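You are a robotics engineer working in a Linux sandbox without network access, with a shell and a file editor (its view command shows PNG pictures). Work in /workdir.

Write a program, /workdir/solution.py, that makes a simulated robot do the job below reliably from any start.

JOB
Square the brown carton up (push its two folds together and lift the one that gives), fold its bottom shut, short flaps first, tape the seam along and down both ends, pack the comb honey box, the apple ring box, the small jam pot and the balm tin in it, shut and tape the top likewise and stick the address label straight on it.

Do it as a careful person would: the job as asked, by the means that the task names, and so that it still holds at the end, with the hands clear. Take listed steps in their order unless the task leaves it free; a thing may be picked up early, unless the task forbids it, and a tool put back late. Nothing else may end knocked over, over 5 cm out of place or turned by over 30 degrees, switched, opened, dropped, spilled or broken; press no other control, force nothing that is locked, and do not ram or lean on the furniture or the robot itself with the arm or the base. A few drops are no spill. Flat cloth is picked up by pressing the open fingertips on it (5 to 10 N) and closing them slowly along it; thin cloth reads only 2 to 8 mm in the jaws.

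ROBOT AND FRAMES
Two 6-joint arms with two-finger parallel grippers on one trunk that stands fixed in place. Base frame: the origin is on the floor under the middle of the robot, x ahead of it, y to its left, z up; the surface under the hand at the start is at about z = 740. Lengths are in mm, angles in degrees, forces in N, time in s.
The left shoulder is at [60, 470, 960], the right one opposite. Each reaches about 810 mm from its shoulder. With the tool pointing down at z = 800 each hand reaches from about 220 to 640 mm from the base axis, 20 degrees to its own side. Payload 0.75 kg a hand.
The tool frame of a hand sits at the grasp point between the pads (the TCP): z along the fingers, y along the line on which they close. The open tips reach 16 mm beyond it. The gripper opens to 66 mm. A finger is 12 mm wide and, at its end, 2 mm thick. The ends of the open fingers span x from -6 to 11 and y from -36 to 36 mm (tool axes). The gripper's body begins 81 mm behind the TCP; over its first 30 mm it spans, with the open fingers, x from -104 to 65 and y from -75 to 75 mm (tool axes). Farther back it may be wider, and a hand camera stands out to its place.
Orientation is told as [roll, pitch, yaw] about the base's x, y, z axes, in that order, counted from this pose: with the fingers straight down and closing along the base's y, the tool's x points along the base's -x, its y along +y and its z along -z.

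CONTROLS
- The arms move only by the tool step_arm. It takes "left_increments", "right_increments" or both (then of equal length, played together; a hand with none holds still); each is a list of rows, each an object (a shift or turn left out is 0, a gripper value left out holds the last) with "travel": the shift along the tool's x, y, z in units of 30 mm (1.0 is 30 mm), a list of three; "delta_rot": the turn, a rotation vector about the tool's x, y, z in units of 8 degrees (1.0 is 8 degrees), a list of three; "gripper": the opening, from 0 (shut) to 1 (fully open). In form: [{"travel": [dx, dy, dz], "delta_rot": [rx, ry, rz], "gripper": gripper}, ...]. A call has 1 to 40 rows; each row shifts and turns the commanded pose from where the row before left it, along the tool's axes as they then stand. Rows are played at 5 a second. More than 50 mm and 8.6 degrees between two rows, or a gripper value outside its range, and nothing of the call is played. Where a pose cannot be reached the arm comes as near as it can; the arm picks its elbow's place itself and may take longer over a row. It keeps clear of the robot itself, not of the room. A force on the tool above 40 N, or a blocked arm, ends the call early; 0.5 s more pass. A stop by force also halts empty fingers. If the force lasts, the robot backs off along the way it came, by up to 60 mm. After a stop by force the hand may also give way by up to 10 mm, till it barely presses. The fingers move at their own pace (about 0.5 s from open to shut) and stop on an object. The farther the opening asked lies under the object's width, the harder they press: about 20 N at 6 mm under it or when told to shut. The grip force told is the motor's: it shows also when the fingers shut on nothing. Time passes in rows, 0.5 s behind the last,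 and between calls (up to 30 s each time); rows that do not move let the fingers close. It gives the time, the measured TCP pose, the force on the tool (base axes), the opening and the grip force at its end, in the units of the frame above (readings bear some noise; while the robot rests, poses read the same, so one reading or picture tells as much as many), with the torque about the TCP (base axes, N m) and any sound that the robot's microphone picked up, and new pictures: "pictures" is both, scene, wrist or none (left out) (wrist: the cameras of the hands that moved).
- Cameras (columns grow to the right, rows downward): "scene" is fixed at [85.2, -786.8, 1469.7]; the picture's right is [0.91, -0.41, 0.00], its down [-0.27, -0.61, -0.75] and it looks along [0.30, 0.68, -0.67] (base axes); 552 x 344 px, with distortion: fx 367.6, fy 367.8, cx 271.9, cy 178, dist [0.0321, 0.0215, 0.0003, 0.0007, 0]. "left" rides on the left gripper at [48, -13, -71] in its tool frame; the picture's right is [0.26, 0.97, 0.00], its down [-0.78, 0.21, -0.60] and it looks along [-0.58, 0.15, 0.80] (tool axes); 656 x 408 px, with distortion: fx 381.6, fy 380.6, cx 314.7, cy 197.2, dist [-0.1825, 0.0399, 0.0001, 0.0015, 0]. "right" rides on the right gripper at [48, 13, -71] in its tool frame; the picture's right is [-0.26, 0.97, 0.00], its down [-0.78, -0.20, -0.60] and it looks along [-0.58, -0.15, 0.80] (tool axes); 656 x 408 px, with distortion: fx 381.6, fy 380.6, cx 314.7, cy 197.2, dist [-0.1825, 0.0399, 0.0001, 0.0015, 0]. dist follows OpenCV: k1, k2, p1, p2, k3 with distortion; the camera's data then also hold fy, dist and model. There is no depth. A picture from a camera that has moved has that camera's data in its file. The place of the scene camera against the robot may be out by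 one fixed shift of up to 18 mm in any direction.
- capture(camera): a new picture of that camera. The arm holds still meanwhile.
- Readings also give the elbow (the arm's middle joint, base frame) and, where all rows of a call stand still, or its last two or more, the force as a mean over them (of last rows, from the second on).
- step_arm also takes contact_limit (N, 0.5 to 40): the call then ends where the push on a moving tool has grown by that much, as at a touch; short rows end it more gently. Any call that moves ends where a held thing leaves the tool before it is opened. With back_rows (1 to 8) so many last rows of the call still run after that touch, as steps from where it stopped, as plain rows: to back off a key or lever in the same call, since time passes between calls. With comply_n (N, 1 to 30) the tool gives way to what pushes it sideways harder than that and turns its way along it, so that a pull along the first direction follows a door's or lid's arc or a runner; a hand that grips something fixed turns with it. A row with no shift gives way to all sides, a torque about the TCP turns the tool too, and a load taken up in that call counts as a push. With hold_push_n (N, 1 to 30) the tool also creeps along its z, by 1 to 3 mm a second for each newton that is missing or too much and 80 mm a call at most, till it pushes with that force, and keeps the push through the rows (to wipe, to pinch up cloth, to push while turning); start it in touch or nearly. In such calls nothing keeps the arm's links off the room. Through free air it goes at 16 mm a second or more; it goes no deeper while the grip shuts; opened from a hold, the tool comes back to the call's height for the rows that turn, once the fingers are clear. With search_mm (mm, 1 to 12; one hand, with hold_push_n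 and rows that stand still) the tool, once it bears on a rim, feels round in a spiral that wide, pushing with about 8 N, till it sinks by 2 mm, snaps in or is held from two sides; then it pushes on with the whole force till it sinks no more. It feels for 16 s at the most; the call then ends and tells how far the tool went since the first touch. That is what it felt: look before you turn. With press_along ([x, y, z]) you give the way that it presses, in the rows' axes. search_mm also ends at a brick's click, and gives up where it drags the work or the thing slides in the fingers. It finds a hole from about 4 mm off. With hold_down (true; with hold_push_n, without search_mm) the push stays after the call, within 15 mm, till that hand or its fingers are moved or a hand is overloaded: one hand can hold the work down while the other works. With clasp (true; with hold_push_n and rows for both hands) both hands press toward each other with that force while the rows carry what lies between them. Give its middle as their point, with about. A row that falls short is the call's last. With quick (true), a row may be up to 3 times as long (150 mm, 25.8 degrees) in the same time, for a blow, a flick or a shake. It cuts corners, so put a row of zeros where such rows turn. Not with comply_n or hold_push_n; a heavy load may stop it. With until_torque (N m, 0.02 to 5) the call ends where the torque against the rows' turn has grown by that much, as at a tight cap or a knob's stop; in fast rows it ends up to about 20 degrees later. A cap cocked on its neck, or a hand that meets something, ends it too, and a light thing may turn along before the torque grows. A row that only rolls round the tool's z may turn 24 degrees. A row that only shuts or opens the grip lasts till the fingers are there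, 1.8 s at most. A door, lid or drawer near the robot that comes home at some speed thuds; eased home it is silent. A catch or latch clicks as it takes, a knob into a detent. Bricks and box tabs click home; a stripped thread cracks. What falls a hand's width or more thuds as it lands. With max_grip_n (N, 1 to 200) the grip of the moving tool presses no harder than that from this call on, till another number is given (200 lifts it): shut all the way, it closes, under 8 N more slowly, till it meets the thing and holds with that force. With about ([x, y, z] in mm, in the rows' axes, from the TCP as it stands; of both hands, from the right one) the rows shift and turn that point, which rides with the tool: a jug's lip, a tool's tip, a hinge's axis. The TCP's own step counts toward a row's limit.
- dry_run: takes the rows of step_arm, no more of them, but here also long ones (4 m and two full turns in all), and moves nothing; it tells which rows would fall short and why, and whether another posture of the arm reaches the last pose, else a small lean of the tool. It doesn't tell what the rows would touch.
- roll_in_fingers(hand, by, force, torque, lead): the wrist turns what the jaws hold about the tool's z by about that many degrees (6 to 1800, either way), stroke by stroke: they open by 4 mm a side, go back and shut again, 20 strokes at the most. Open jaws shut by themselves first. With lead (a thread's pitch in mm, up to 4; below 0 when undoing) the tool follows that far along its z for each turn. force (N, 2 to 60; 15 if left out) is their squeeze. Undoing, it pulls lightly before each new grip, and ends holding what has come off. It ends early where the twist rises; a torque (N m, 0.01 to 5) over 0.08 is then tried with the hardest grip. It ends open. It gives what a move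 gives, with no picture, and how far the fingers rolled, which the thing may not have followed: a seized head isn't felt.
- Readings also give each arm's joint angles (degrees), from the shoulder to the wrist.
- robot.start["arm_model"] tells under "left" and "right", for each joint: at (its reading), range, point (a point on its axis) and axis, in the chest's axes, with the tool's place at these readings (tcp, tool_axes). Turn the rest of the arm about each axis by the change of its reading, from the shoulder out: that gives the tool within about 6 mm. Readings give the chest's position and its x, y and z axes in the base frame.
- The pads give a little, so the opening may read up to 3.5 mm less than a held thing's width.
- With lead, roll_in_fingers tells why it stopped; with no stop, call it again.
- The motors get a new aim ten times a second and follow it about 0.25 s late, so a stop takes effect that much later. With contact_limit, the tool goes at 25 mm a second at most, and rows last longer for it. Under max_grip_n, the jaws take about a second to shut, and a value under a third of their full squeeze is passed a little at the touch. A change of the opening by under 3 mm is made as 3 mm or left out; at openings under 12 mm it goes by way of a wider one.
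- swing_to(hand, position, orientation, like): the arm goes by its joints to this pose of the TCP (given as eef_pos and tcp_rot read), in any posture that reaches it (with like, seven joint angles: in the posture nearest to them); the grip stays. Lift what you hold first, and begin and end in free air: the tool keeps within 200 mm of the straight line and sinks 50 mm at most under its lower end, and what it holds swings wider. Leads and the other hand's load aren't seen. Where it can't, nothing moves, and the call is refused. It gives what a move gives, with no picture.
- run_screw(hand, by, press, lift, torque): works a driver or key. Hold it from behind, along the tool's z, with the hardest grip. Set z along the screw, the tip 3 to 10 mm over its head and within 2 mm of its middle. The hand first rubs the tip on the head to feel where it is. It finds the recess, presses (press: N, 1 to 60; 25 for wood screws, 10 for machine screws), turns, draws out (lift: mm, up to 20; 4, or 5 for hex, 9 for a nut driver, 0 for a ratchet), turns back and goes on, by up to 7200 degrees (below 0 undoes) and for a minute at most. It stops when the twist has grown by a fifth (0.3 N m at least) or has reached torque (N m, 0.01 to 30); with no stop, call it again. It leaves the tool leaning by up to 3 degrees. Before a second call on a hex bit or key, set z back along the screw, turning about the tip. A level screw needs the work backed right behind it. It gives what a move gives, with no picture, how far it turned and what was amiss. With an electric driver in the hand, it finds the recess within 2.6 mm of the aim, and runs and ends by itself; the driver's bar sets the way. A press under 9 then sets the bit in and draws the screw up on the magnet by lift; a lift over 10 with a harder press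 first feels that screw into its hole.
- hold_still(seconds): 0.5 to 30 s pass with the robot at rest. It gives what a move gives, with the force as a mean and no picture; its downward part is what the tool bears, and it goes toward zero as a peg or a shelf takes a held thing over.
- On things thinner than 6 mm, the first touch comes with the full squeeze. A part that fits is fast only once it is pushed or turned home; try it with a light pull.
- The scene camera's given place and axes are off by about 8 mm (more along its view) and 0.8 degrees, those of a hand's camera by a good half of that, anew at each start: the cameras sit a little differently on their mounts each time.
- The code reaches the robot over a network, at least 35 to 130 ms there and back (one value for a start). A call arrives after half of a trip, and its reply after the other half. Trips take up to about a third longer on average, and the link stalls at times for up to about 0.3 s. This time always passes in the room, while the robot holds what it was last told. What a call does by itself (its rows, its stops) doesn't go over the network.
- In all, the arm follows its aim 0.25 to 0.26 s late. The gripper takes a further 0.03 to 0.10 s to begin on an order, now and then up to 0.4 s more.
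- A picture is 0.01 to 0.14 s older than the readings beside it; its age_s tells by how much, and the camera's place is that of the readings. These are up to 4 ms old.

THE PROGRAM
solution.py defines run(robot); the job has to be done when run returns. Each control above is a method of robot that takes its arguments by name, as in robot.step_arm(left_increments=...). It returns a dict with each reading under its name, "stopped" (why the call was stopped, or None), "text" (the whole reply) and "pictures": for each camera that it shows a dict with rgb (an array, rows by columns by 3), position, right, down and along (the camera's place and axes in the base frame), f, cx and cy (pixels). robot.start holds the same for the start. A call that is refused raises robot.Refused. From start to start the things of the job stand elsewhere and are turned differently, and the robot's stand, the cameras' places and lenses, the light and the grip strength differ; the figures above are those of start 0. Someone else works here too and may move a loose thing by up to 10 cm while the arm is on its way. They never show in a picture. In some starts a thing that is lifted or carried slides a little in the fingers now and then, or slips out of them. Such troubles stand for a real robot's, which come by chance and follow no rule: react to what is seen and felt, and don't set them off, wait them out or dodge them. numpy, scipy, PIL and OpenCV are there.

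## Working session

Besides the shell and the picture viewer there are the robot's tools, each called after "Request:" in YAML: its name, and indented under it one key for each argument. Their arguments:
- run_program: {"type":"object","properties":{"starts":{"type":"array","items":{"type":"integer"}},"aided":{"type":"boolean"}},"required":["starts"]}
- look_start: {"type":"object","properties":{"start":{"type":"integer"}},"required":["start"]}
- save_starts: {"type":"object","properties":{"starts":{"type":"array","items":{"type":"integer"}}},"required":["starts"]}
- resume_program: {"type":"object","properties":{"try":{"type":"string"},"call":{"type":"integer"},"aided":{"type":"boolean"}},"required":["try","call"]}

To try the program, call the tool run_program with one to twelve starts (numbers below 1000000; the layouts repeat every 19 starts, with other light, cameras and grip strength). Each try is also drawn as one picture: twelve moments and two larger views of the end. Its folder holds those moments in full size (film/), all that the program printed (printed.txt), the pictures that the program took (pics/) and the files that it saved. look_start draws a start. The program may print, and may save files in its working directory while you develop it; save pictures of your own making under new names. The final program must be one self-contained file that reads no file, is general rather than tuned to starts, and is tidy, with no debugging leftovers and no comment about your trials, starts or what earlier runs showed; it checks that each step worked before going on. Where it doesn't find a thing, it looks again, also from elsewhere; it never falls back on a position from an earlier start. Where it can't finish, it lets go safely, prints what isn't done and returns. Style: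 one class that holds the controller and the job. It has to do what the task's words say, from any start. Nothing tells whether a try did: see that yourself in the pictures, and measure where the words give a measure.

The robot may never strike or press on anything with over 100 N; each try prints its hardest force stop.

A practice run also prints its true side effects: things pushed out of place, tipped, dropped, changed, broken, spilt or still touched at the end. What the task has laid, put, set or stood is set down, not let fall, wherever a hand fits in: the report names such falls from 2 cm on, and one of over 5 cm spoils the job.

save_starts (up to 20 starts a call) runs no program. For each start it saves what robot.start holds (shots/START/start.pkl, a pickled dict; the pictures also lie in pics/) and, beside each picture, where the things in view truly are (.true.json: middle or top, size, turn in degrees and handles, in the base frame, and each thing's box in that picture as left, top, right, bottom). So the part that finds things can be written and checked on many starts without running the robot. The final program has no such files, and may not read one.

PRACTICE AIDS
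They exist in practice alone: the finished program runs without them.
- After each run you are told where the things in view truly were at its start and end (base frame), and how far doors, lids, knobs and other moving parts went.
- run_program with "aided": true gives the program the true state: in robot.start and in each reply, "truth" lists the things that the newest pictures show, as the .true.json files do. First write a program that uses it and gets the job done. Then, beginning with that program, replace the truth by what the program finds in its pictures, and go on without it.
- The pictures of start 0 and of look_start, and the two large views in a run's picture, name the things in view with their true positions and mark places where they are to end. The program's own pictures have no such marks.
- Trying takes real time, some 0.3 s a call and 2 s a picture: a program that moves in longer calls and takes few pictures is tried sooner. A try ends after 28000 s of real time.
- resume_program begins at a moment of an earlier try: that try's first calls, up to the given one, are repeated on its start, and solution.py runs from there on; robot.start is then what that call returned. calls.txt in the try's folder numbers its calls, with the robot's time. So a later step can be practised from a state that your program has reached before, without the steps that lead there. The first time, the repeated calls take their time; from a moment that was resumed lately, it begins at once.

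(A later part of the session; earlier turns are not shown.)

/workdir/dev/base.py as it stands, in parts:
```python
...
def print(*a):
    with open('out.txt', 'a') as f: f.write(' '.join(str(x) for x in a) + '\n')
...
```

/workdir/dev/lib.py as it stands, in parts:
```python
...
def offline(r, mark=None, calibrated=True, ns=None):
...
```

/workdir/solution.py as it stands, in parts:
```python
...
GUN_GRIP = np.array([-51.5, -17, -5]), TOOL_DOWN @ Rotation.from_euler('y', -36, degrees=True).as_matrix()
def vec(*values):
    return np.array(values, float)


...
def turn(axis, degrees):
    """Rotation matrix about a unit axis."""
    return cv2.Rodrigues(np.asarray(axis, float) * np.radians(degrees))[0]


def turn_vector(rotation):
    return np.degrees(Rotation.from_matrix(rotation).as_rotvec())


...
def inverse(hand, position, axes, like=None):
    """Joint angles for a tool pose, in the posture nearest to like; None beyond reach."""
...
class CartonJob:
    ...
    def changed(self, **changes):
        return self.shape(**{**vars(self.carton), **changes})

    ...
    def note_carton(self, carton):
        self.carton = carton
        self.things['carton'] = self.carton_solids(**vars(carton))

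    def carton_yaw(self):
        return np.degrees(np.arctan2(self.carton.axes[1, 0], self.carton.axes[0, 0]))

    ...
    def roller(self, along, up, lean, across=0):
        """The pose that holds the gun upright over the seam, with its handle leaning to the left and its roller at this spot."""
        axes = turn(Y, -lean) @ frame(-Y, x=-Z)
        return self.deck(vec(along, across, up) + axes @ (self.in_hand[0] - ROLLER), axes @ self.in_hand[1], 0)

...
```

```bash
cd /workdir; cat src/m_job.py src/j_turn.py src/l_label.py; cat dev/t81.py dev/flow.py dev/mk.py dev/mon.py dev/e33.py dev/e44.py
```

```text
    # ---------------------------------------------------------------- the job

    @staticmethod
    def insist(step, *arguments):
        """Repeat a step till it has worked."""
        if not any(step(*arguments) for _ in range(4)):
            raise RuntimeError(step.__name__.replace('_', ' ') + ' keeps failing')

    def find_things(self):
        """True once the cameras are placed and all things are found."""
        for hand in HANDS:
            self.anchor(hand)
        shots = self.survey()
        flat = self.calibrate(shots)
        if flat is not None:
            self.note_carton(self.lying(*flat, 2))
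            self.table = self.find_table(shots)
            for name in reversed(PATTERNS):
                self.search(name, shots)
        return flat is not None

    def square_carton(self):
        self.insist(self.find_things)
        self.insist(self.lay_gun_ready)
        self.insist(self.open_up)
        self.insist(self.set_upright)

    def shut_and_tape_bottom(self):
        self.close_end()

    def turn_carton_over(self):
        self.insist(self.lay_down)
        self.locate(*HANDS)
        self.insist(self.set_upright)

    def shut_and_tape_top(self):
        self.close_end()

    def put_gun_back(self):
        self.insist(self.slide_gun, self.gun_home)

    def label_carton(self):
        self.insist(self.stick_label)

    def let_go(self):
        """Set down what the hands hold and take them away from everything."""
        for hand in HANDS:
            held = next((name for name in self.places if name not in self.things), None) if self.load[hand] else None
            try:
                if held in GOODS:
                    self.set_down(hand, held, self.places[held], self.style)
                elif held:
                    self.put_gun_down()
                self.grip(hand, OPEN, max_grip_n=200)
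                self.park(hand)
            except (RuntimeError, self.robot.Refused) as trouble:
                print(f'The {hand} hand stays where it is: {trouble}')

    def run(self):
        steps = [self.square_carton, self.shut_and_tape_bottom, self.turn_carton_over, self.pack_goods,
                 self.shut_and_tape_top, self.put_gun_back, self.label_carton]
        try:
            while steps:
                steps[0]()
                steps.pop(0)
        except (RuntimeError, self.robot.Refused) as trouble:
            print(f'Stopped: {trouble}. Not done:', ', '.join(step.__name__.replace('_', ' ') for step in steps))
        self.let_go()

    # ---------------------------------------------------------------- turning the carton over

    def plan_lay_down(self, place):
        """The roomiest way to clasp the end walls and lay the carton on its back: room, place and each hand's poses.

        The hands stay about square to the walls, since only the fingers' very ends grip card.
        """
        start, end, first_yaw = self.carton.middle, vec(*place, TABLE + 89), self.carton_yaw()

        def clasp(side, roll, hinge, near, angle, gap=-10, up=0):
            share = angle / 90
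            turned = turn(Z, first_yaw + (LYING_YAW - first_yaw) * share) @ turn(X, -angle)
            middle = start + (end - start) * share + Z * (up + 50 * sin(2 * angle))
            return tip(middle + turned @ vec(side * (124 + gap), -near, 10), turned @ frame(-side * X, x=Z) @ turn(Z, roll) @ turn(Y, hinge), 56)

        def way(hand, *style):
            poses = ([clasp(*style, 0, 28), clasp(*style, 0, 8), clasp(*style, 0)] + [clasp(*style, angle, up=25) for angle in range(0, 91, 15)]
                     + [clasp(*style, 90, up=2), clasp(*style, 90, 10), clasp(*style, 90, 30, 15)])
            return self.leeway(**{hand: poses}), poses

        carton = self.things.pop('carton')
        ways = [max((way(hand, side, roll, hinge, near) for roll in range(0, 360, 15) for hinge in (0, -5) for near in (42, 30)), key=lambda way: way[0])
                for hand, side in zip(HANDS, (-1, 1))]
        self.things['carton'] = carton
        return min(ways[0][0], ways[1][0]), end, ways[0][1], ways[1][1]

    def nudge(self, by, hand, heading, pitch):
        """Turn the carton clockwise by some degrees, by a push on that hand's end of its near (left) or far (right) wall."""
        about, height = turn(Z, 180 * (hand == 'right')), self.carton.middle[2] + 51 - TABLE

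        def at(out):
            return self.deck(*tip(about @ vec(-105, -89 - out, -height / 3), about @ pointing(heading, pitch), 0))

        self.travel(hand, *at(25))
        self.move(**{hand: [at(-5 - 3.4 * by), at(25)]}, speed=30)
        self.note_carton(self.changed(middle=self.carton.middle + about @ self.carton.axes[:, 2] * 2.4 * by, axes=turn(Z, -by) @ self.carton.axes))

    def turn_carton_to(self, yaw):
        """Nudge the standing carton round toward a yaw, if possible with the hand that also brings it nearer to its work place."""
        far = (self.carton.middle[:2] - WORK_PLACE) @ self.carton.axes[:2, 2] > 15
        self.perform(self.nudge, [np.clip(self.carton_yaw() - yaw, 5, 14)], HANDS[::-1] if far else HANDS, (20, 30, 10, 40, 0, -20), (45, 30, 60, 75, 90))
        self.locate(*HANDS)

    def lay_down(self):
        """Lay the carton on its back, open end to the robot. False if it had to be turned first."""
        plans = []
        for place in LYING_PLACES:
            plans.append(self.plan_lay_down(place))
            if plans[-1][0] > 6:
                break
        room, end, left, right = max(plans, key=lambda plan: plan[0])
        if room < 3 and self.carton_yaw() > -76:
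            self.turn_carton_to(-73)
            return False
        if room < -5:
            raise RuntimeError('there is no room to lay the carton down')
        self.travel('left', *left[0])
        self.travel('right', *right[0])
        self.move(left[1], right[1], speed=60, rest=1)
        self.settle(*HANDS)
        self.move(left[2], right[2], speed=25, rest=1)
        self.move(left[3:-3], right[3:-3], speed=70, spin=24)
        self.move(left[-3], right[-3], speed=30, rest=1)
        self.move(left[-2:], right[-2:], speed=40)
        self.note_carton(self.shape(end, turn(Z, LYING_YAW), 90, [[0] * 4, [90] * 4]))
        return True

    # ---------------------------------------------------------------- labelling

    def take_label(self, pitch, skew):
        """Pinch the end of the label that overhangs its feeder, and draw it off. False if the feeder has been moved."""
        x, y, heading = self.places['label feeder']

        def at(back, up, opening):
            return tip(vec(x, y, LABEL_TOP + up) - turn(Z, heading) @ X * (LABEL[0] / 2 - 12 + back), pointing(heading + skew, pitch, -90), opening)

        self.travel('left', *at(40, 10, 24))
        if not self.rehearsal and not self.still_there('label feeder', 'left'):
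            return False
        self.move(at(25, 0, 24), rest=1)
        self.settle('left')
        self.move(at(0, -1, 24), speed=30, rest=1)
        self.grip('left', 0)
        self.move([at(12, 2, 0), at(40, 15, 0), at(60, 130, 0)], speed=50)
        self.label_grip = turn(Y, 27 - pitch) @ pointing(skew, pitch, -90)
        self.load['left'] = [(3, 0, 45, 25), (3, 0, 85, 30)]
        return True

    def lay_label(self, heading, pitch, flip):
        """Lay the label along the far flap, its free end first; pin it with the right hand, let go and rub it down."""
        def left(slope, back=0, up=0, opening=0):
            reach = LABEL[0] - 12
            return self.deck(*tip(vec(LABEL[0] / 2 - reach * cos(slope) - back, 44, 5 + reach * sin(slope) + up), self.label_grip, opening))

        def right(along, up, opening=44):
            return self.deck(*tip(vec(along, 44, 3 + up), pointing(180 + heading, pitch, flip), opening, (3 + 5 * cos(flip), 0, 17)))

        def dabs(alongs, opening):
            return [right(along, up, opening) for along in alongs for up in (12, -6, -6, 12)]

        self.travel('left', *left(36, 0, 45))
        self.load['left'] = []
        self.move(left(36, 0, 12), rest=1)
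        self.settle('left', tolerance=1)
        self.move([left(slope) for slope in (36, 27, 18, 9, 2)], speed=30)
        self.travel('right', *right(42, 50))
        self.move(right=dabs((42, 4), 44)[:-1], speed=40)
        self.move([left(2, 0, 4, 10), left(2, 25, 5, 10), left(2, 70, 60, 10)], speed=30)
        self.move(right=[right(4, 12)] + dabs((-28, -47), 58) + dabs((-40, 0, 40), 16) + dabs((48, 26, -4), 58) + [right(0, 70)], speed=45)

    def label_on_carton(self, shots):
        """How surely the label is seen on the carton, and by how many degrees it is askew."""
        height = self.deck(2 * Z, Z)[0][2] - TABLE
        zones = [(height, 'white', (0, 0, 57, 38), None), (height, 'tinted', (0, 0, 63, 44), (0, 0, 57, 38))]
        score, place = self.match(shots, zones, self.deck(44 * Y, Z)[0][:2], (50, 40), self.carton_yaw() + np.arange(-24, 25.), 2.)
        return score, place[2] - self.carton_yaw()

    def stick_label(self):
        """True once the label is on the carton."""
        self.park('right')
        self.search('label feeder')
        if self.perform(self.take_label, (16, 20, 25, 30), (0, -8, 8, -16, 16, -24), touch=('label feeder',)):
            self.perform(self.lay_label, (0, 20, -20, 40, -40), (70, 55, 80), (0, 180))
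            self.park('left')
            score, askew = self.label_on_carton(self.locate(*HANDS))
            if score > .5 and abs(askew) > 6:
                print(f'The label is {abs(askew):.0f} degrees askew.')
            return score > .5
        return False
import os; os.environ['OMP_NUM_THREADS'] = '1'
from lib import *
def terms(s, q, hand='right'):
    b = s.arm_balls(hand, q, 22)
    return dict(jm=joint_margin(q) - 3, q2=q[2] - 22, q4=q[4] - 10, stand=s.gap(b, s.stand) - 38, obs=s.gap(b, s.obstacles('carton')))
for r in ('070_start74', '070_start52', '070_start42', '070_start73'):
  for mark in ('aim_gun',):
    s, _, D = offline(r, mark, ns=[]); s.rehearsal = None; c0 = s.carton
    for mid, yaw in (((369, -191), -70), ((375, -203), -69), ((368, -179), -68)):
        s.note_carton(s.changed(middle=vec(*mid, c0.middle[2]), axes=turn(Z, yaw - s.carton_yaw()) @ s.carton.axes)); o = ''
        for lean in (47, 50, 54):
            for spot in ((-150, -3), (-113, -20)):
                p, R, _ = s.roller(*spot, lean); q = inverse('right', p, R)
                if q is None: o += f' {lean}:None'; continue
                t = terms(s, q); k = min(t, key=t.get); o += f' {lean}:{k}{t[k]:.0f}'
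        print(r[-2:], mid, o, p.round(), q is not None and q.round())
"""whole flow on the kinematic mock, per layout"""
import os; os.environ['OMP_NUM_THREADS'] = '1'
from mock import *
from multiprocessing import Pool
class Flow(Mock):
    def __init__(s, k):
        super().__init__(); s.jump = False; s.in_hand = None; s.places = {}; s.out = []; L = LAY[k]; s.mount = load('054_start18')['mount']
        s.goal = {h: vec(*SURVEY[h][-1]) for h in HANDS}; s.table = np.float32([[215, -830], [900, -830], [900, 420], [215, 420]])
        for n in PATTERNS:
            t = L.get({'tape gun': 'red tape gun', 'label feeder': 'address label'}.get(n, n))
            if t is None: t = dict(centre=[450, -620, 0], yaw=0) if n == 'tape gun' else dict(centre=[740, -280, 0], yaw=-90)
            p = np.r_[t['centre'][:2], t['yaw'] + 90 * (n in ('label feeder', 'leaflet'))]; s.note(n, p - 107 * turn(Z, p[2])[:, 0] * (n == 'leaflet'))
        s.note_carton(s.lying(*L['brown carton']['centre'][:2], L['brown carton']['yaw'], 2)); s.gun_home = None
    def look(s, *a): return []
    def shot(s, n): return None
    def sight(s, name, shots, near=None): return 1, s.places[name].copy()
    def drag(s, n, p, d, *a, **k): r = super().drag(n, p, d, *a, **k); s.out.append(f"drag:{n}{d.round()}{np.round(a)}{'' if r else 'NO'}"); return r
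    def opening(s, h): return max(2.5, super().opening(h))
    def fit_gun(s, shots): return GUN_GRIP
    def roll(s, *a, **k): super().roll(*a, **k); return ['rip'] * 3 + ['snap'] * (a[-1][0] < -100)
    def feel_down(s, *h):
        r = s.rehearsal; s.rehearsal = True; o = super().feel_down(*h); s.rehearsal = r; return o
    def fit_carton(s, shots, guess): return 999, 999, guess
    def nudge(s, *a):
        if not s.rehearsal: s.out.append('nudge')
        super().nudge(*a)
    def slide_gun(s, p):
        if np.abs(s.places['tape gun'] - p).max() > 12: s.out.append(f'slide{p.round().astype(int)}')
        return super().slide_gun(p)
    def pose(s, h): return s.goal_pose(h)
    def has(s, *a): return True
    def keeps(s, *a): return True
    def tape_signs(s, shots): return np.ones(16)
    def find_things(s): return True
    def label_on_carton(s, shots): return 1, 0
    def view(s, h, *a):
        r = super().view(h, *a)
        if not r: s.out.append(f'noview:{h}')
        return r
    def grip(s, h, o, **k): return super().grip(h, 22 if o == 0 and sys._getframe(1).f_code.co_name == 'grip_gun' else o, **k)
    def best_style(s, action, *c, **k):
        r = super().best_style(action, *c, **k)
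        if r[0] < 3 and sys._getframe(1).f_code.co_name == 'perform': s.out.append(f'{action.__name__}={r[0]:.0f}')
        return r
def one(k):
    cv2.setNumThreads(1); s = Flow(k); t = time.process_time()
    for n in ['square_carton', 'shut_and_tape_bottom', 'turn_carton_over', 'pack_goods', 'shut_and_tape_top', 'put_gun_back', 'label_carton'][:int(os.environ.get('N', 7))]:
        try: getattr(s, n)()
        except RuntimeError as e: s.out.append(f'FAIL {n} {e} {[f.name for f in traceback.extract_tb(e.__traceback__)][2:5]}'); break
        w = ' '.join(x for x in s.worst().split() if int(x.split('=')[-1].split('@')[0]) < -1) if False else s.worst2()
        if w: s.out.append(f'[{n}: {w}]')
    return f'{k}: ' + ' '.join(s.out) + f' {time.process_time() - t:.0f}s'
def worst2(s):
    import re
    return ' '.join(f'{a.strip()}={b}@{c}' for a, b, c in re.findall(r'([^=]+)=(-?\d+)@(\S+)', s.worst()) if int(b) < -4 * ('apart' in a) and not any(x in c for x in ('pick', 'take_', '_gun', 'set_down', 'drag', 'still')))
Flow.worst2 = worst2
if __name__ == '__main__':
    for o in Pool(2).imap(one, [int(a) for a in sys.argv[1:]] or range(19)): print(o, flush=True)
import sys, pickle, base64, glob
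core = ''.join(open(f).read() for f in sorted(glob.glob('/workdir/src/*.py')))
open('/workdir/dev/core.py', 'w').write(core)
if len(sys.argv) == 1: sys.exit()
if sys.argv[1] == 'final':
    open('/workdir/solution.py', 'w').write(core); sys.exit()
src = core + open('/workdir/dev/devkit.py').read() + '\n' + ''.join(open(f).read() for f in sys.argv[1].split(','))
states = {}
for r, name in zip(sys.argv[2::2], sys.argv[3::2]):
    d = sorted(glob.glob(f'/workdir/runs/{r}'))[0]; m = pickle.load(open(d + '/log.pkl', 'rb'))['marks'][name]
    print(d, 'call', pickle.loads(m)['_n']); states[int(d.split('start')[-1].split('_')[0])] = base64.b64encode(m).decode()
if states: src += '\nSTATE = %r.get(startno())\n' % states
compile(src, 's', 'exec')
open('/workdir/solution.py', 'w').write(src)
def tape_signs(s, shots):
    r = np.ones(16) if fake() else CartonJob.tape_signs(s, shots); print('  tape', ' '.join('-' if np.isnan(x) else f'{100 * x:.0f}' for x in r)); return r
def label_on_carton(s, shots):
    r = (1, 0) if fake() else CartonJob.label_on_carton(s, shots); t = s.T.get('address label'); m, R = tcarton(s)[:2]
    print('  label', np.round(r, 2), 'true', t and ((s.true(t['centre']) - m) @ R).round(), t and wrap(t['yaw'] + s.gyaw - np.degrees(np.arctan2(R[1, 0], R[0, 0])), 90), t and t['tilt']); return r
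def still_there(s, name, hand):
    if fake(): return True
    r = CartonJob.still_there(s, name, hand)
    if not r: print(f'  #{s.robot.n} not there:', name)
    return r
def gun_in_hand(s):
    if fake(): return
    s.look('scene', 'right'); t = s.T['red tape gun']; p, R = s.pose('right'); G = R @ GUN_GRIP[1].T
    print('  gun in hand', (GUN_GRIP[0] + (s.true(t['centre']) - p) @ G).round(), (GUN_GRIP[0] + (s.true(t['handles'][0]) - p) @ G).round(), 'g', s.opening('right'), 'old' * (t['_n'] != s.robot.n))
def take_gun(s):
    r = CartonJob.take_gun(s)
    if r: gun_in_hand(s)
    return r
def put_gun_down(s): gun_in_hand(s); CartonJob.put_gun_down(s)
def deckof(s):
    m, R = tcarton(s)[:2]; u = R[:, 0]; return m + 51 * Z, np.column_stack([u, np.cross(Z, u), Z])
def truegun(s):
    from scipy.optimize import least_squares
    t = s.T['red tape gun']; c = s.true(t['centre']); h = s.true(t['handles'][0]); tp, tR = s.pose('right'); G0 = tR @ s.in_hand[1].T
    def f(r):
        G = turn(r, 1) @ G0
        return np.r_[c + G @ vec(-94, -17, 0) - h, 1.5 * (np.degrees(np.arccos(np.clip(G[2, 2], -1, 1))) - t['tilt']), .1 * r]
    return c, turn(least_squares(f, np.zeros(3)).x, 1) @ G0
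def aim_gun(s):
    if fake(): s.fit_gun = lambda shots: GUN_GRIP
    s.fits = []; r = CartonJob.aim_gun(s)
    if fake(): del s.fit_gun
    elif r and 'red tape gun' in s.T:
        c, G = truegun(s); o, D = deckof(s); p, R = s.pose('right'); o2, D2 = s.deck(0 * Z, np.eye(3))[:2]
        print(f'  #{s.robot.n} aim', (s.in_hand[0] - GUN_GRIP[0]).round(), turn_vector(s.in_hand[1] @ GUN_GRIP[1].T).round(), 'seen', ((p + R @ ((ROLLER - s.in_hand[0]) @ s.in_hand[1]) - o2) @ D2).round(), 'true', ((c + G @ ROLLER - o) @ D).round(), s.carton.flaps[0].round())
    else: print(f'  #{s.robot.n} aim', r, s.fits)
    return r
def stand_up(s):
    CartonJob.stand_up(s); print(f'  #{s.robot.n} stood g', s.opening('right'))
def roll(s, *spots, **k):
    if s.rehearsal: return CartonJob.roll(s, *spots, **k)
    r = CartonJob.roll(s, *spots, **k)
    if fake(): return ['rip'] * 3 + ['snap'] * (spots[-1][0] < -100)
    (p, R), (p0, R0) = s.pose('right'), s.goal_pose('right'); a = (ROLLER - s.in_hand[0]) @ s.in_hand[1]
    s.lags = getattr(s, 'lags', '') + ' ' + ','.join(f'{x:.0f}' for x in (p + R @ a - p0 - R0 @ a) @ s.deck(Z, np.eye(3))[1]) + ''.join(x[0] for x in r).replace('s', 'S')
    if spots[-1][1] >= 130: print('  lags', s.lags); s.lags = ''
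    return r
def stow(s, name, *a):
    r = CartonJob.stow(s, name, *a)
    if not fake(): s.look('scene', 'right'); t = s.T[name]; m, R = tcarton(s)[:2]; print(f'  #{s.robot.n} stowed', name, r, ((s.true(t['centre']) - m) @ R).round(), 'tilt', t['tilt'])
    return r
def drag(s, name, spot, shift, spin=0, **k): r = CartonJob.drag(s, name, spot, shift, spin, **k); print(f'  #{s.robot.n} drag', name, spot.round(), shift.round(), round(spin), r, 'from', s.carton.middle[:2].round(), round(s.carton_yaw())); return r
def carry(s, name, plan): print(f'  #{s.robot.n} carry', name, round(plan[0]), plan[1:]); return CartonJob.carry(s, name, plan)
def keeps(s, hand, name):
    if name == 'tape gun' and not fake() and s.T['red tape gun']['_n'] == s.robot.n and s.pose('right')[0][2] < 900:
        t = s.T['red tape gun']; p, R = s.pose('right'); G = R @ GUN_GRIP[1].T; print('  keeps', *[(GUN_GRIP[0] + (s.true(x) - p) @ G).round() for x in (t['centre'], t['handles'][0])])
    r = CartonJob.keeps(s, hand, name)
    if not r: print(f'  #{s.robot.n} LOST', name)
    return r
for f in (keeps, aim_gun, stand_up, tape_signs, label_on_carton, still_there, take_gun, put_gun_down, roll, stow, drag, carry): setattr(Dev, f.__name__, f)
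def marked(*names):
    for n in names:
        def f(s, *a, _n=n, _f=getattr(Dev, n), **k):
            r = _f(s, *a, **k)
            if not s.rehearsal: s.mark(next(_n + x for x in ('', '2', '3', '4', '5', '6', '7', '8', '9', 'x') if _n + x not in s.marks or x == 'x'))
            return r
        f.__name__ = n; setattr(Dev, n, f)
def setup(s, crutch=True):
    s.show = ''; s.quiet = True; s.crutch = crutch; marked('lay_gun_ready', 'open_up', 'set_upright', 'fold_flaps', 'aim_gun', 'run_tape', 'lay_down', 'pack_good', 'take_label')
if fake():
    def grip(s, h, o, **k):
        f = traceback.extract_stack()[-2].name
        return CartonJob.grip(s, h, {'grip_gun': 22, 'pick': 50}.get(f, o) if o == 0 else o, **k)
    Dev.grip = grip; Dev.has = Dev.keeps = lambda *a: True
    Dev.opening = lambda s, h: max(2.5, CartonJob.opening(s, h))
    Dev.feel_down = lambda s, *h: [TABLE] * len(h)
def exp(s):
    setup(s, False); steps(s); s.let_go()
def exp(s):
    setup(s, False); s.pack_goods = None
    for name, end, lean in list(zip(GOODS, (-1, 1, -1, 1), (25, 25, -15, -15)))[1:]:
        s.insist(s.pack_good, name, end, lean)
    s.locate(*HANDS); steps(s, 'shut_and_tape_top'); s.let_go()
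```

```bash
cd /workdir; ls runs | tail -40; ls runs/070_start74 | grep -v "^c[0-9]" | head; ls runs/072_start122; ls *.py *.bak* bak* 2>/dev/null; grep -n "def end_tape" -A16 runs/070_start74/*.py | head -40; cat dev/ed.py; cat dev/devkit.py
```

```text
064_start50
064_start52
064_start53
064_start54
064_start55
065_start39
065_start40
065_start41
065_start45
065_start50
065_start52
065_start54
065_start55
066_start42
067_start42
068_start42
069_start42
070_start42
070_start52
070_start59
070_start60
070_start68
070_start69
070_start71
070_start72
070_start73
070_start74
071_start59
072_start109
072_start112
072_start114
072_start115
072_start119
072_start120
072_start121
072_start122
072_start123
072_start124
072_start127
072_start132
calls.txt
film.png
log.pkl
out.txt
printed.txt
solution.py
calls.txt
film.png
printed.txt
solution.py
solution.py
1549:    def end_tape(self, hold, lean):
1550-        """With the left hand pressing the carton down, roll on and down the left wall, where the blade parts the tape."""
1551-        self.travel('left', hold[0] + 35 * Z, *hold[1:])
1552-        self.shift('left', -66 * Z, speed=40)
1553-        self.roll((-60, 2, 18, PRESS_SWAY), (-123, 4, 29, PRESS_SWAY), (-130, 22, 35), (-144, 18, 41), (-150, -3, lean), speed=40)
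1554-        self.roll((-128, -3, lean), (-113, 6, lean), speed=30)
1555-        for spot in ((-113, -19), (-113, -31), (-108, 0), (-108, -31)):
1556-            if self.roll((*spot, lean), speed=30)[-1:] == ['snap']:
1557-                break
1558-        self.roll((-148, -28, lean), (-148, -5, 42), (-142, 30, 32), (-110, 110, 15), speed=60)
1559-        self.roll((80, 130, 15))
1560-        self.shift('left', 80 * Z - 25 * hold[1][:, 2], speed=50)
1561-
1562-    def tape_signs(self, shots):
1563-        """How much more orange, or in glare more pink, than the card beside it each stretch of the tape looks at best; nan if unseen."""
1564-        stretches = [(vec(along, 0, 2), Z) for along in range(-110, 111, 20)]
1565-        stretches += [(vec(124 * side, 0, up), side * X) for side in (-1, 1) for up in (-10, -27)]
def sub(p, *pairs):
    p = '/workdir/src/' + p; s = open(p).read()
    for a, b in zip(pairs[::2], pairs[1::2]):
        assert a in s, (p, a); s = s.replace(a, b)
    open(p, 'w').write(s)
def cut(p, a, b, new):
    p = '/workdir/src/' + p; s = open(p).read(); i = s.index(a); j = s.index(b, i + 1) if b else len(s)
    open(p, 'w').write(s[:i] + new + s[j:])

import pickle, base64, os, time, traceback
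np.set_printoptions(precision=1, suppress=True, linewidth=220)
def print(*a):
    with open('out.txt', 'a') as f: f.write(re.sub(r'(?<=\S) +', ' ', ' '.join(str(x) for x in a)).replace('[ ', '[').replace('. ', ' ').replace('.]', ']') + '\n')
def startno(): return int(os.getcwd().split('start')[-1].split('_')[0].split('/')[0])
def cs(a): return np.cos(np.radians(a))
def sn(a): return np.sin(np.radians(a))
def RPY(*a): return Rotation.from_euler('xyz', a, degrees=True).as_matrix() @ TOOL_DOWN
class Proxy:
    def __init__(s, robot): s.r = robot; s.start = robot.start; s.Refused = robot.Refused; s.n = 0; s.log = []; s.T = {}; s.note(robot.start, 'start', {}, 0); s.job = None
    def note(s, rep, name, kw, inc=1):
        s.n += inc
        for t in rep.get('truth') or []: s.T[t['name'].replace('brown carton ', '')] = {**t, '_n': s.n}
        s.log.append(dict(n=s.n, call=name, kw={k: (len(v) if k.endswith('ments') else v) for k, v in kw.items()}, rep={k: v for k, v in rep.items() if k not in ('pictures', 'truth', 'arm_model')}, T=dict(s.T)))
        for c, p in (rep.get('pictures') or {}).items(): cv2.imwrite(f'c{s.n:03d}_{c}.png', p['rgb'][..., ::-1])
        return rep
    def __getattr__(s, name): return lambda **kw: s.note(getattr(s.r, name)(**kw), name, kw)
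class Dev(CartonJob):
    show = ''; gyaw = 0; gauge = np.zeros(3)
    def __init__(s, robot):
        s.shots = []; s.marks = {}
        if not STATE: super().__init__(Proxy(robot))
        else:
            s.robot = Proxy(robot)
            st = pickle.loads(base64.b64decode(STATE)); s.robot.n = st.pop('_n'); s.robot.T = {**{k: {**t, '_n': -1} for k, t in st.pop('_T').items()}, **s.robot.T}; s.__dict__.update(st)
            s.reading.update(robot.start); s.__dict__.setdefault('load', {h: [] for h in HANDS}); s.__dict__.setdefault('in_hand', None); s.rehearsal = None; s.sounds = []
            s.stand = s.boxes([block(*part) for part in STAND])
    @property
    def T(s): return s.robot.T
    def mark(s, name):
        st = {k: v for k, v in s.__dict__.items() if k not in ('robot', 'shots', 'marks', 'reading', 'tc')}
        st['reading'] = {k: v for k, v in s.reading.items() if k not in ('pictures', 'truth', 'arm_model', 'text')}
        s.marks[name] = pickle.dumps({**st, '_n': s.robot.n, '_T': s.T}); print(f'== {name} #{s.robot.n} {s.reading["clock"]:.0f}s cpu{time.process_time():.0f}')
    def develop(s, *a):
        s.shots.append(dict(args=(a[0], {**a[1], 'rgb': None}, *a[2:]), n=s.robot.n, T=dict(s.T))); return super().develop(*a)
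    def W(s):
        c = [(T['_n'], 180 - T['now'] if k == 'back wall' else T['now']) for k, T in s.T.items() if k.endswith(' wall')]
        return 65.4 if fake() and max(c)[1] > 132 else round(max(c)[1], 1)
    def status(s):
        T = s.T; o = ''
        if 'C' in s.show and 'brown carton' in T: t = T['brown carton']; m, R = s.tc()[:2]; o += f"C{m.round().astype(int)} y{np.degrees(np.arctan2(R[1, 0], R[0, 0])):.0f} t{np.degrees(np.arccos(np.abs(R[2]).max())):.0f} W{s.W():.0f} "
        if 'G' in s.show and 'red tape gun' in T: t = T['red tape gun']; o += f"G{t['centre']} y{t['yaw']} t{t['tilt']} h{t['handles'][0]} "
        for e in ('bottom', 'top'):
            if e[0] in s.show: o += e[0] + '[' + ' '.join(f"{w[0]}{T[f'{w} {e} flap']['now']:.0f}" for w in ('left', 'right', 'front', 'back') if f'{w} {e} flap' in T) + '] '
        return o
    def anchor(s, h):
        s.why = s.reading.get('stopped') or ' '.join(l[30:] for l in s.reading['text'].split('\n') if 'out of reach' in l) or getattr(s, 'why', None); super().anchor(h)
    def play(s, tracks, **kw):
        if s.rehearsal: return s.rehearse_rows(tracks)
        s.why = None; n0 = len(s.robot.log); ok = super().play(tracks, **kw); s.why = s.why or next((x["rep"]["stopped"][8:60] for x in s.robot.log[n0:] if x["rep"].get("stopped")), None); L = s.reading; o = f"#{s.robot.n} {L['clock']:.0f}s "
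        s.robot.log[-1].update(aim=dict(s.aim), goal=dict(s.goal), drift=dict(s.drift), trim=dict(s.trim), offset=dict(s.offset), tracks={h: np.array([t[0] for t in tr]) for h, tr in tracks.items()})
        for h in tracks:
            p = s.pose(h)[0]; o += f"{h[0].upper()}{p.round().astype(int)} e{(p - s.goal_pose(h)[0]).round().astype(int)} F{s.force(h).round().astype(int)} g{s.opening(h):.0f} "
        o = ' '.join((o + (s.status() if kw.get('pictures') else '')).replace('.0,', ',').replace('.0]', ']').replace('.0 ', ' ').split()).replace('[ ', '[')
        extra = [l for l in L['text'].split('\n') if any(w in l for w in ('short', 'sound', 'clear of', 'slid', 'left the'))]
        if ok and getattr(s, 'quiet', 0) and not extra and not (s.why and 'held thing' not in s.why): return ok
        print(o + (f" STOP {s.why[:110]}" if s.why else '') + (' ' + ' '.join(extra)[:160] if extra else '')); return ok
    def calibrate(s, shots):
        c = super().calibrate(shots); t = s.T.get('brown carton')
        if t and c is not None: s.gyaw = c[2] - t['yaw']; s.gauge = vec(*c[:2], 0) - turn(Z, s.gyaw) @ vec(*t['centre'][:2], 0)
        print('flat', c); return c
    def tplace(s, name):
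        t = s.T.get({'tape gun': 'red tape gun', 'label feeder': 'address label'}.get(name, name))
        if not t: return None
        p = np.r_[s.true(t['centre'])[:2], t['yaw'] + s.gyaw + 90 * (name in ('label feeder', 'leaflet'))]
        return p - 107 * turn(Z, p[2])[:, 0] * (name == 'leaflet')
    def sight(s, name, shots, near=None):
        if fake(): return 1, s.places[name].copy()
        score, p = super().sight(name, shots, near); t = s.tplace(name); e = None if t is None else np.r_[(p - t)[:2], wrap((p - t)[2], 180) * (name not in ('balm tin', 'small jam pot'))]
        if score < .55 or (e is not None and np.abs(e).max() > (25 if name == 'leaflet' else 4.5)) or not getattr(s, 'quiet', 0): print(f'  #{s.robot.n} find {name} {score:.2f}', p.round(), 'err', None if e is None else e.round())
        return score, p
    def true(s, p): return turn(Z, s.gyaw) @ vec(*p) + s.gauge
    def tpose(s, name): t = s.T[name]; return s.true(t['centre']), turn(Z, t['yaw'] + s.gyaw)
    def tc(s):
        """true carton: middle, axes, square, flaps"""
        T = s.T; sides = ('front', 'right', 'back', 'left'); sq = s.W()
        fl = np.array([[T.get(f'{w} {e} flap', {}).get('now', 0) for w in sides] for e in ('bottom', 'top')])
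        so = s.carton_solids(vec(0, 0, 0), np.eye(3), sq, fl); names = [n for w in sides for n in ('brown carton' if w == 'front' else w + ' wall', w + ' bottom flap', w + ' top flap')]
        for back in (0, 1, 2, 3, 5, 99):
            top = max(T[n]['_n'] for n in names if n in T); use = [(x.mean(0), s.true(T[n]['centre'])) for n, x in zip(names, so) if n in T and T[n]['_n'] >= top - back]
            if len(use) > 3: break
        a, b = map(np.array, zip(*use)); R = Rotation.align_vectors(b - b.mean(0), a - a.mean(0))[0].as_matrix()
        return b.mean(0) - R @ a.mean(0), R, sq, fl
    def pc(s):
        m, R, sq, fl = s.tc(); s.things['carton'] = s.carton_solids(m, R, sq, fl); print(f'   carton {m.round()} yaw {np.degrees(np.arctan2(R[1, 0], R[0, 0])):.1f} v {R[:, 1].round(2).tolist()} sq {sq} flaps(f r b l) {fl.round().astype(int).tolist()}'); return m, R, sq, fl
    def best_style(s, action, *c, **k):
        t = time.process_time(); r = super().best_style(action, *c, **k); print(f'  {action.__name__} room {r[0]:.0f} {[x for x in r[1] if np.isscalar(x)]}') if (r[0] < 6 or not getattr(s, 'quiet', 0)) and traceback.extract_stack()[-2].name == 'perform' else 0; return r
    def go(s, left=None, right=None, **kw):
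        s.move_joints(*[None if t is None else [inverse(h, *w[:2]) for w in (t if isinstance(t, list) else [t])] for h, t in zip(HANDS, (left, right))], **kw)
    def peek(s, h, eye, target, up=None, off=10):
        best = None; d = unit(vec(*target) - eye)
        for a in range(0, 360, 10):
            R = frame(d, y=vec(.01, .02, 1)) @ turn(Z, a) @ turn(X, -off) @ s.mount[h][1].T; q = inverse(h, eye - R @ s.mount[h][0], R)
            if joint_margin(q) > 6:
                c = np.abs(q - s.goal[h])[3:].sum() + 4 * max(0, 900 - min(x[:, 2].min() for x in s.hand_solids(h, q, 66)))
                if best is None or c < best[0]: best = c, q
        if best is None: return print('no view')
        s.move_joints(**{h: best[1]}, opening=OPEN); return s.look(h)[0]
    def dump(s):
        pickle.dump(dict(log=s.robot.log, marks=s.marks, shots=s.shots, mount=s.mount, balance=s.balance, offset=s.offset, mount_error=s.mount_error), open('log.pkl', 'wb'))
STATE = None
def run(robot):
    s = Dev(robot)
    try: exp(s)
    except Exception: print(traceback.format_exc()[-1200:])
    finally: s.dump()

def fake(): return 'fake' in os.getcwd()
def why(s, **poses):
    o = {}; B = []
    for h, p in poses.items():
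        q = inverse(h, *p[:2])
        if q is None: o[h] = None; continue
        b = s.arm_balls(h, q, (p[2] if len(p) > 2 and p[2] is not None else s.opening(h))); B.append(b)
        o[h] = dict(q=q.round().astype(int).tolist(), stand=round(s.gap(b, s.stand) - 38), **{k: (round(s.gap(b[:8], s.boxes(v))), round(s.gap(b[8:], s.boxes(v)))) for k, v in s.things.items() if s.gap(b, s.boxes(v)) < 30})
    if len(B) == 2: d = np.linalg.norm(B[0][:, None, :3] - B[1][None, :, :3], axis=2) - B[0][:, 3:] - B[1][:, 3]; o['apart'] = round(d.min()), tuple(int(x) for x in np.unravel_index(d.argmin(), d.shape))
    print(o)
def tcarton(s):
    m, R, sq, fl = s.tc()
    if abs(R[2, 1]) > .8:
        u = R[:, 0] * (1 if R[1, 0] < 0 else -1)
        if R[1, 0] > 0: fl = fl[:, [2, 3, 0, 1]]
        if R[2, 1] > 0: fl = fl[::-1][:, [2, 1, 0, 3]]; sq = 180 - sq
        u = unit(u * (1, 1, 0)); R = np.column_stack([u, -Z, np.cross(Z, u)])
    return m, R, sq, fl
def fit_carton(s, shots, guess):
    if fake(): return 999, 999, guess
    r = CartonJob.fit_carton(s, shots, guess); s.fits = getattr(s, 'fits', []) + [r[:2]]; return r
def locate(s, *a, **k):
    s.fits = []; old = s.carton
    try: shots = CartonJob.locate(s, *a, **k); o = ''
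    except RuntimeError as e:
        if not getattr(s, 'crutch', 0) or 'should be' not in str(e): print(s.fits); raise
        shots = []; o = 'LOST'
    c = s.carton; o += f'  #{s.robot.n} carton {c.middle[:2].round().astype(int)} y{s.carton_yaw():.0f} sq{c.square:.0f} ' + ' '.join(f'{a}/{b}' for a, b in s.fits)
    if 'brown carton' in s.T and not fake():
        m, R, sq, fl = tcarton(s); e = np.r_[c.middle - m, wrap(s.carton_yaw() - np.degrees(np.arctan2(R[1, 0], R[0, 0]))), c.square - sq]
        if np.abs(e).max() > 3.5: o += f' err{e.round().astype(int)}'
        if np.abs(fl - c.flaps).max() > 8 or ((fl > 8) & (fl < 86)).any(): o += f' {c.flaps[0].round().astype(int)} true{fl.round().astype(int).ravel()}'
        if getattr(s, 'crutch', 0) and (np.abs(e).max() > 9 or 'LOST' in o): s.note_carton(s.shape(m, R, sq, np.where(fl > 85, 90, fl))); o += ' CRUTCH'
    print(' '.join(o.split()).replace('[ ', '[')); return shots
Dev.fit_carton = fit_carton; Dev.locate = locate
def marked(*names):
    for n in names:
        def f(s, *a, _n=n, **k):
            r = getattr(CartonJob, _n)(s, *a, **k)
            if not s.rehearsal: s.mark(next(_n + x for x in ('', '2', '3', '4', '5', '6', '7', '8', '9', 'x') if _n + x not in s.marks or x == 'x'))
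            return r
        f.__name__ = n; setattr(Dev, n, f)
STEPS = ['square_carton', 'shut_and_tape_bottom', 'turn_carton_over', 'pack_goods', 'shut_and_tape_top', 'put_gun_back', 'label_carton']
def steps(s, first=STEPS[0], last=STEPS[-1]):
    for n in STEPS[STEPS.index(first):STEPS.index(last) + 1]: getattr(s, n)(); s.mark(n)
def trace(s, *names):
    """carton pose after each move"""
    base = CartonJob.move
    def move(s, *a, **k):
        if s.rehearsal or names and not any(f.name in names for f in traceback.extract_stack()): return base(s, *a, **k)
        q = s.quiet; r = base(s, *a, **k); s.look('scene'); m, R, sq, fl = s.tc(); u = R[:, 0] * -np.sign(R[1, 0]); line = next(f.lineno for f in traceback.extract_stack()[::-1] if f.name not in ('move', 'move_both', 'shift', 'roll', '<lambda>'))
        print(f' #{s.robot.n}', m.round().astype(int), f'{np.degrees(np.arctan2(u[1], u[0])):.1f} sq{sq:.0f}', fl[int(R[2, 1] > 0)].round().astype(int), *[h[0] + str((s.pose(h)[0] - s.goal_pose(h)[0]).round().astype(int)) + f'{np.linalg.norm(s.force(h)):.0f}N' for h in HANDS]); return r
    Dev.move = move
Dev.trace = trace
```

```bash
cd /workdir/dev; grep -n "perform(self.end_tape" ../runs/070_start74/solution.py; cat > t82.py <<'E'
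import os; os.environ['OMP_NUM_THREADS'] = '1'
from lib import *
for r in ('070_start74', '070_start52', '070_start42', '070_start73', '070_start60', '070_start68', '070_start69', '070_start71', '070_start72', '070_start59'):
    s, _, D = offline(r, 'aim_gun', ns=[]); s.rehearsal = None; c0 = s.carton
    print(r[-2:], c0.middle.round(), round(s.carton_yaw()), 'hand', (s.in_hand[0] - GUN_GRIP[0]).round(), turn_vector(s.in_hand[1] @ GUN_GRIP[1].T).round(), 'off', s.offset['right'].round(1))
    for mid, yaw in (((375, -203), -69), ((368, -179), -68)):
        s.note_carton(s.changed(middle=vec(*mid, c0.middle[2]), axes=turn(Z, yaw - s.carton_yaw()) @ s.carton.axes)); o = ''
        for spot in ((-144,18,41),(-144,18,45),(-150,-3,41),(-150,-3,44),(-150, -3, 47), (-150,-3,54), (-128,-3,47),(-128,-3,50),(-128,-3,54),(-113,17,54),(-113,6,54), (-113, -31, 54), (-148,-28,45)):
            p, R, _ = s.roller(*spot); q = inverse('right', p, R)
            o += ' ' + ('None' if q is None else f'{q[2]:4.0f}')
        print('   ', mid, o)
E
python3 t82.py
```

```text
1581:        self.perform(self.end_tape, self.holds(), (47, 44, 50))
74 [ 368. -192.  876.] -70 hand [-0.  1.  7.] [ 0. -1.  0.] off [ 1.  -0.1  0.5 -3.2 -1.1  0.5]
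    (375, -203)    51   46   53   49   45   33   55   52   47   51   53   59   54
    (368, -179)    41   33   43   37   31 None   46   41   34   40   43   49   43
52 [ 372. -191.  876.] -70 hand [2. 1. 3.] [-1. -2. -0.] off [ 0.2 -0.3  0.5 -0.4  0.7  3.3]
    (375, -203)    51   46   54   49   45   33   56   52   48   51   53   59   54
    (368, -179)    41   33   44   38   31 None   46   42   35   40   43   50   44
42 [ 376. -210.  876.] -70 hand [-1.  1. -2.] [-1. -3. -1.] off [-0.3 -0.2  0.7  1.3 -0.5  2.9]
    (375, -203)    46   40   49   44   39   21   51   47   42   46   48   54   49
    (368, -179)    34   21   37   30 None None   40   34   24   32   36   44   37
73 [ 371. -202.  876.] -68 hand [ 1. -1. -5.] [ 0.  1. -1.] off [-1.9 -0.3  0.2  4.9  0.7  2.4]
    (375, -203)    52   47   54   50   46   35   56   53   49   52   54   60   55
    (368, -179)    42   35   44   39   33 None   47   43   36   42   44   51   45
60 [ 376. -207.  876.] -68 hand [-2.  1.  3.] [-0. -2.  0.] off [ 1.3  0.3 -0.1 -3.8  0.2  1. ]
    (375, -203)    49   43   51   46   42   28   53   49   44   48   50   56   51
    (368, -179)    37   27   40   33   25 None   43   38   29   36   39   47   40
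68 [ 368. -200.  876.] -70 hand [-1.  2. -1.] [-1. -1. -0.] off [ 0.2  0.2 -0.1  0.2  1.  -0.9]
    (375, -203)    51   46   53   49   45   32   55   52   47   51   53   58   53
    (368, -179)    40   32   43   37   30 None   45   41   34   39   42   49   43
69 [ 369. -196.  876.] -70 hand [-1.  1.  8.] [-0. -1.  0.] off [ 1.2  0.2 -0.2 -3.6 -0.8  1.6]
    (375, -203)    51   46   53   49   45   33   55   52   47   51   53   59   54
    (368, -179)    41   33   43   38   31 None   46   41   34   40   43   49   43
71 [ 379. -199.  876.] -66 hand [ 1. -0.  6.] [-1. -1. -1.] off [ 0.3 -0.3  0.6 -0.4  0.7  3.4]
    (375, -203)    53   48   55   51   47   36   57   54   49   53   55   60   55
    (368, -179)    43   36   45   40   34 None   48   43   37   42   45   51   45
72 [ 371. -204.  876.] -67 hand [-1. -1. -3.] [ 0.  0. -0.] off [-1.5  0.3 -0.1  3.6 -0.2  5. ]
    (375, -203)    51   46   53   49   45   33   55   52   47   51   53   58   53
    (368, -179)    40   32   43   37   30 None   45   41   34   40   42   49   43
59 [ 368. -198.  876.] -69 hand [-2. -1.  3.] [-0. -1. -0.] off [ 1.1  0.7 -0.9 -1.1 -2.2 -0.7]
    (375, -203)    50   44   52   47   43   30   54   50   46   49   52   57   52
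    (368, -179)    38   30   41   35   27 None   44   39   32   38   41   48   41
```

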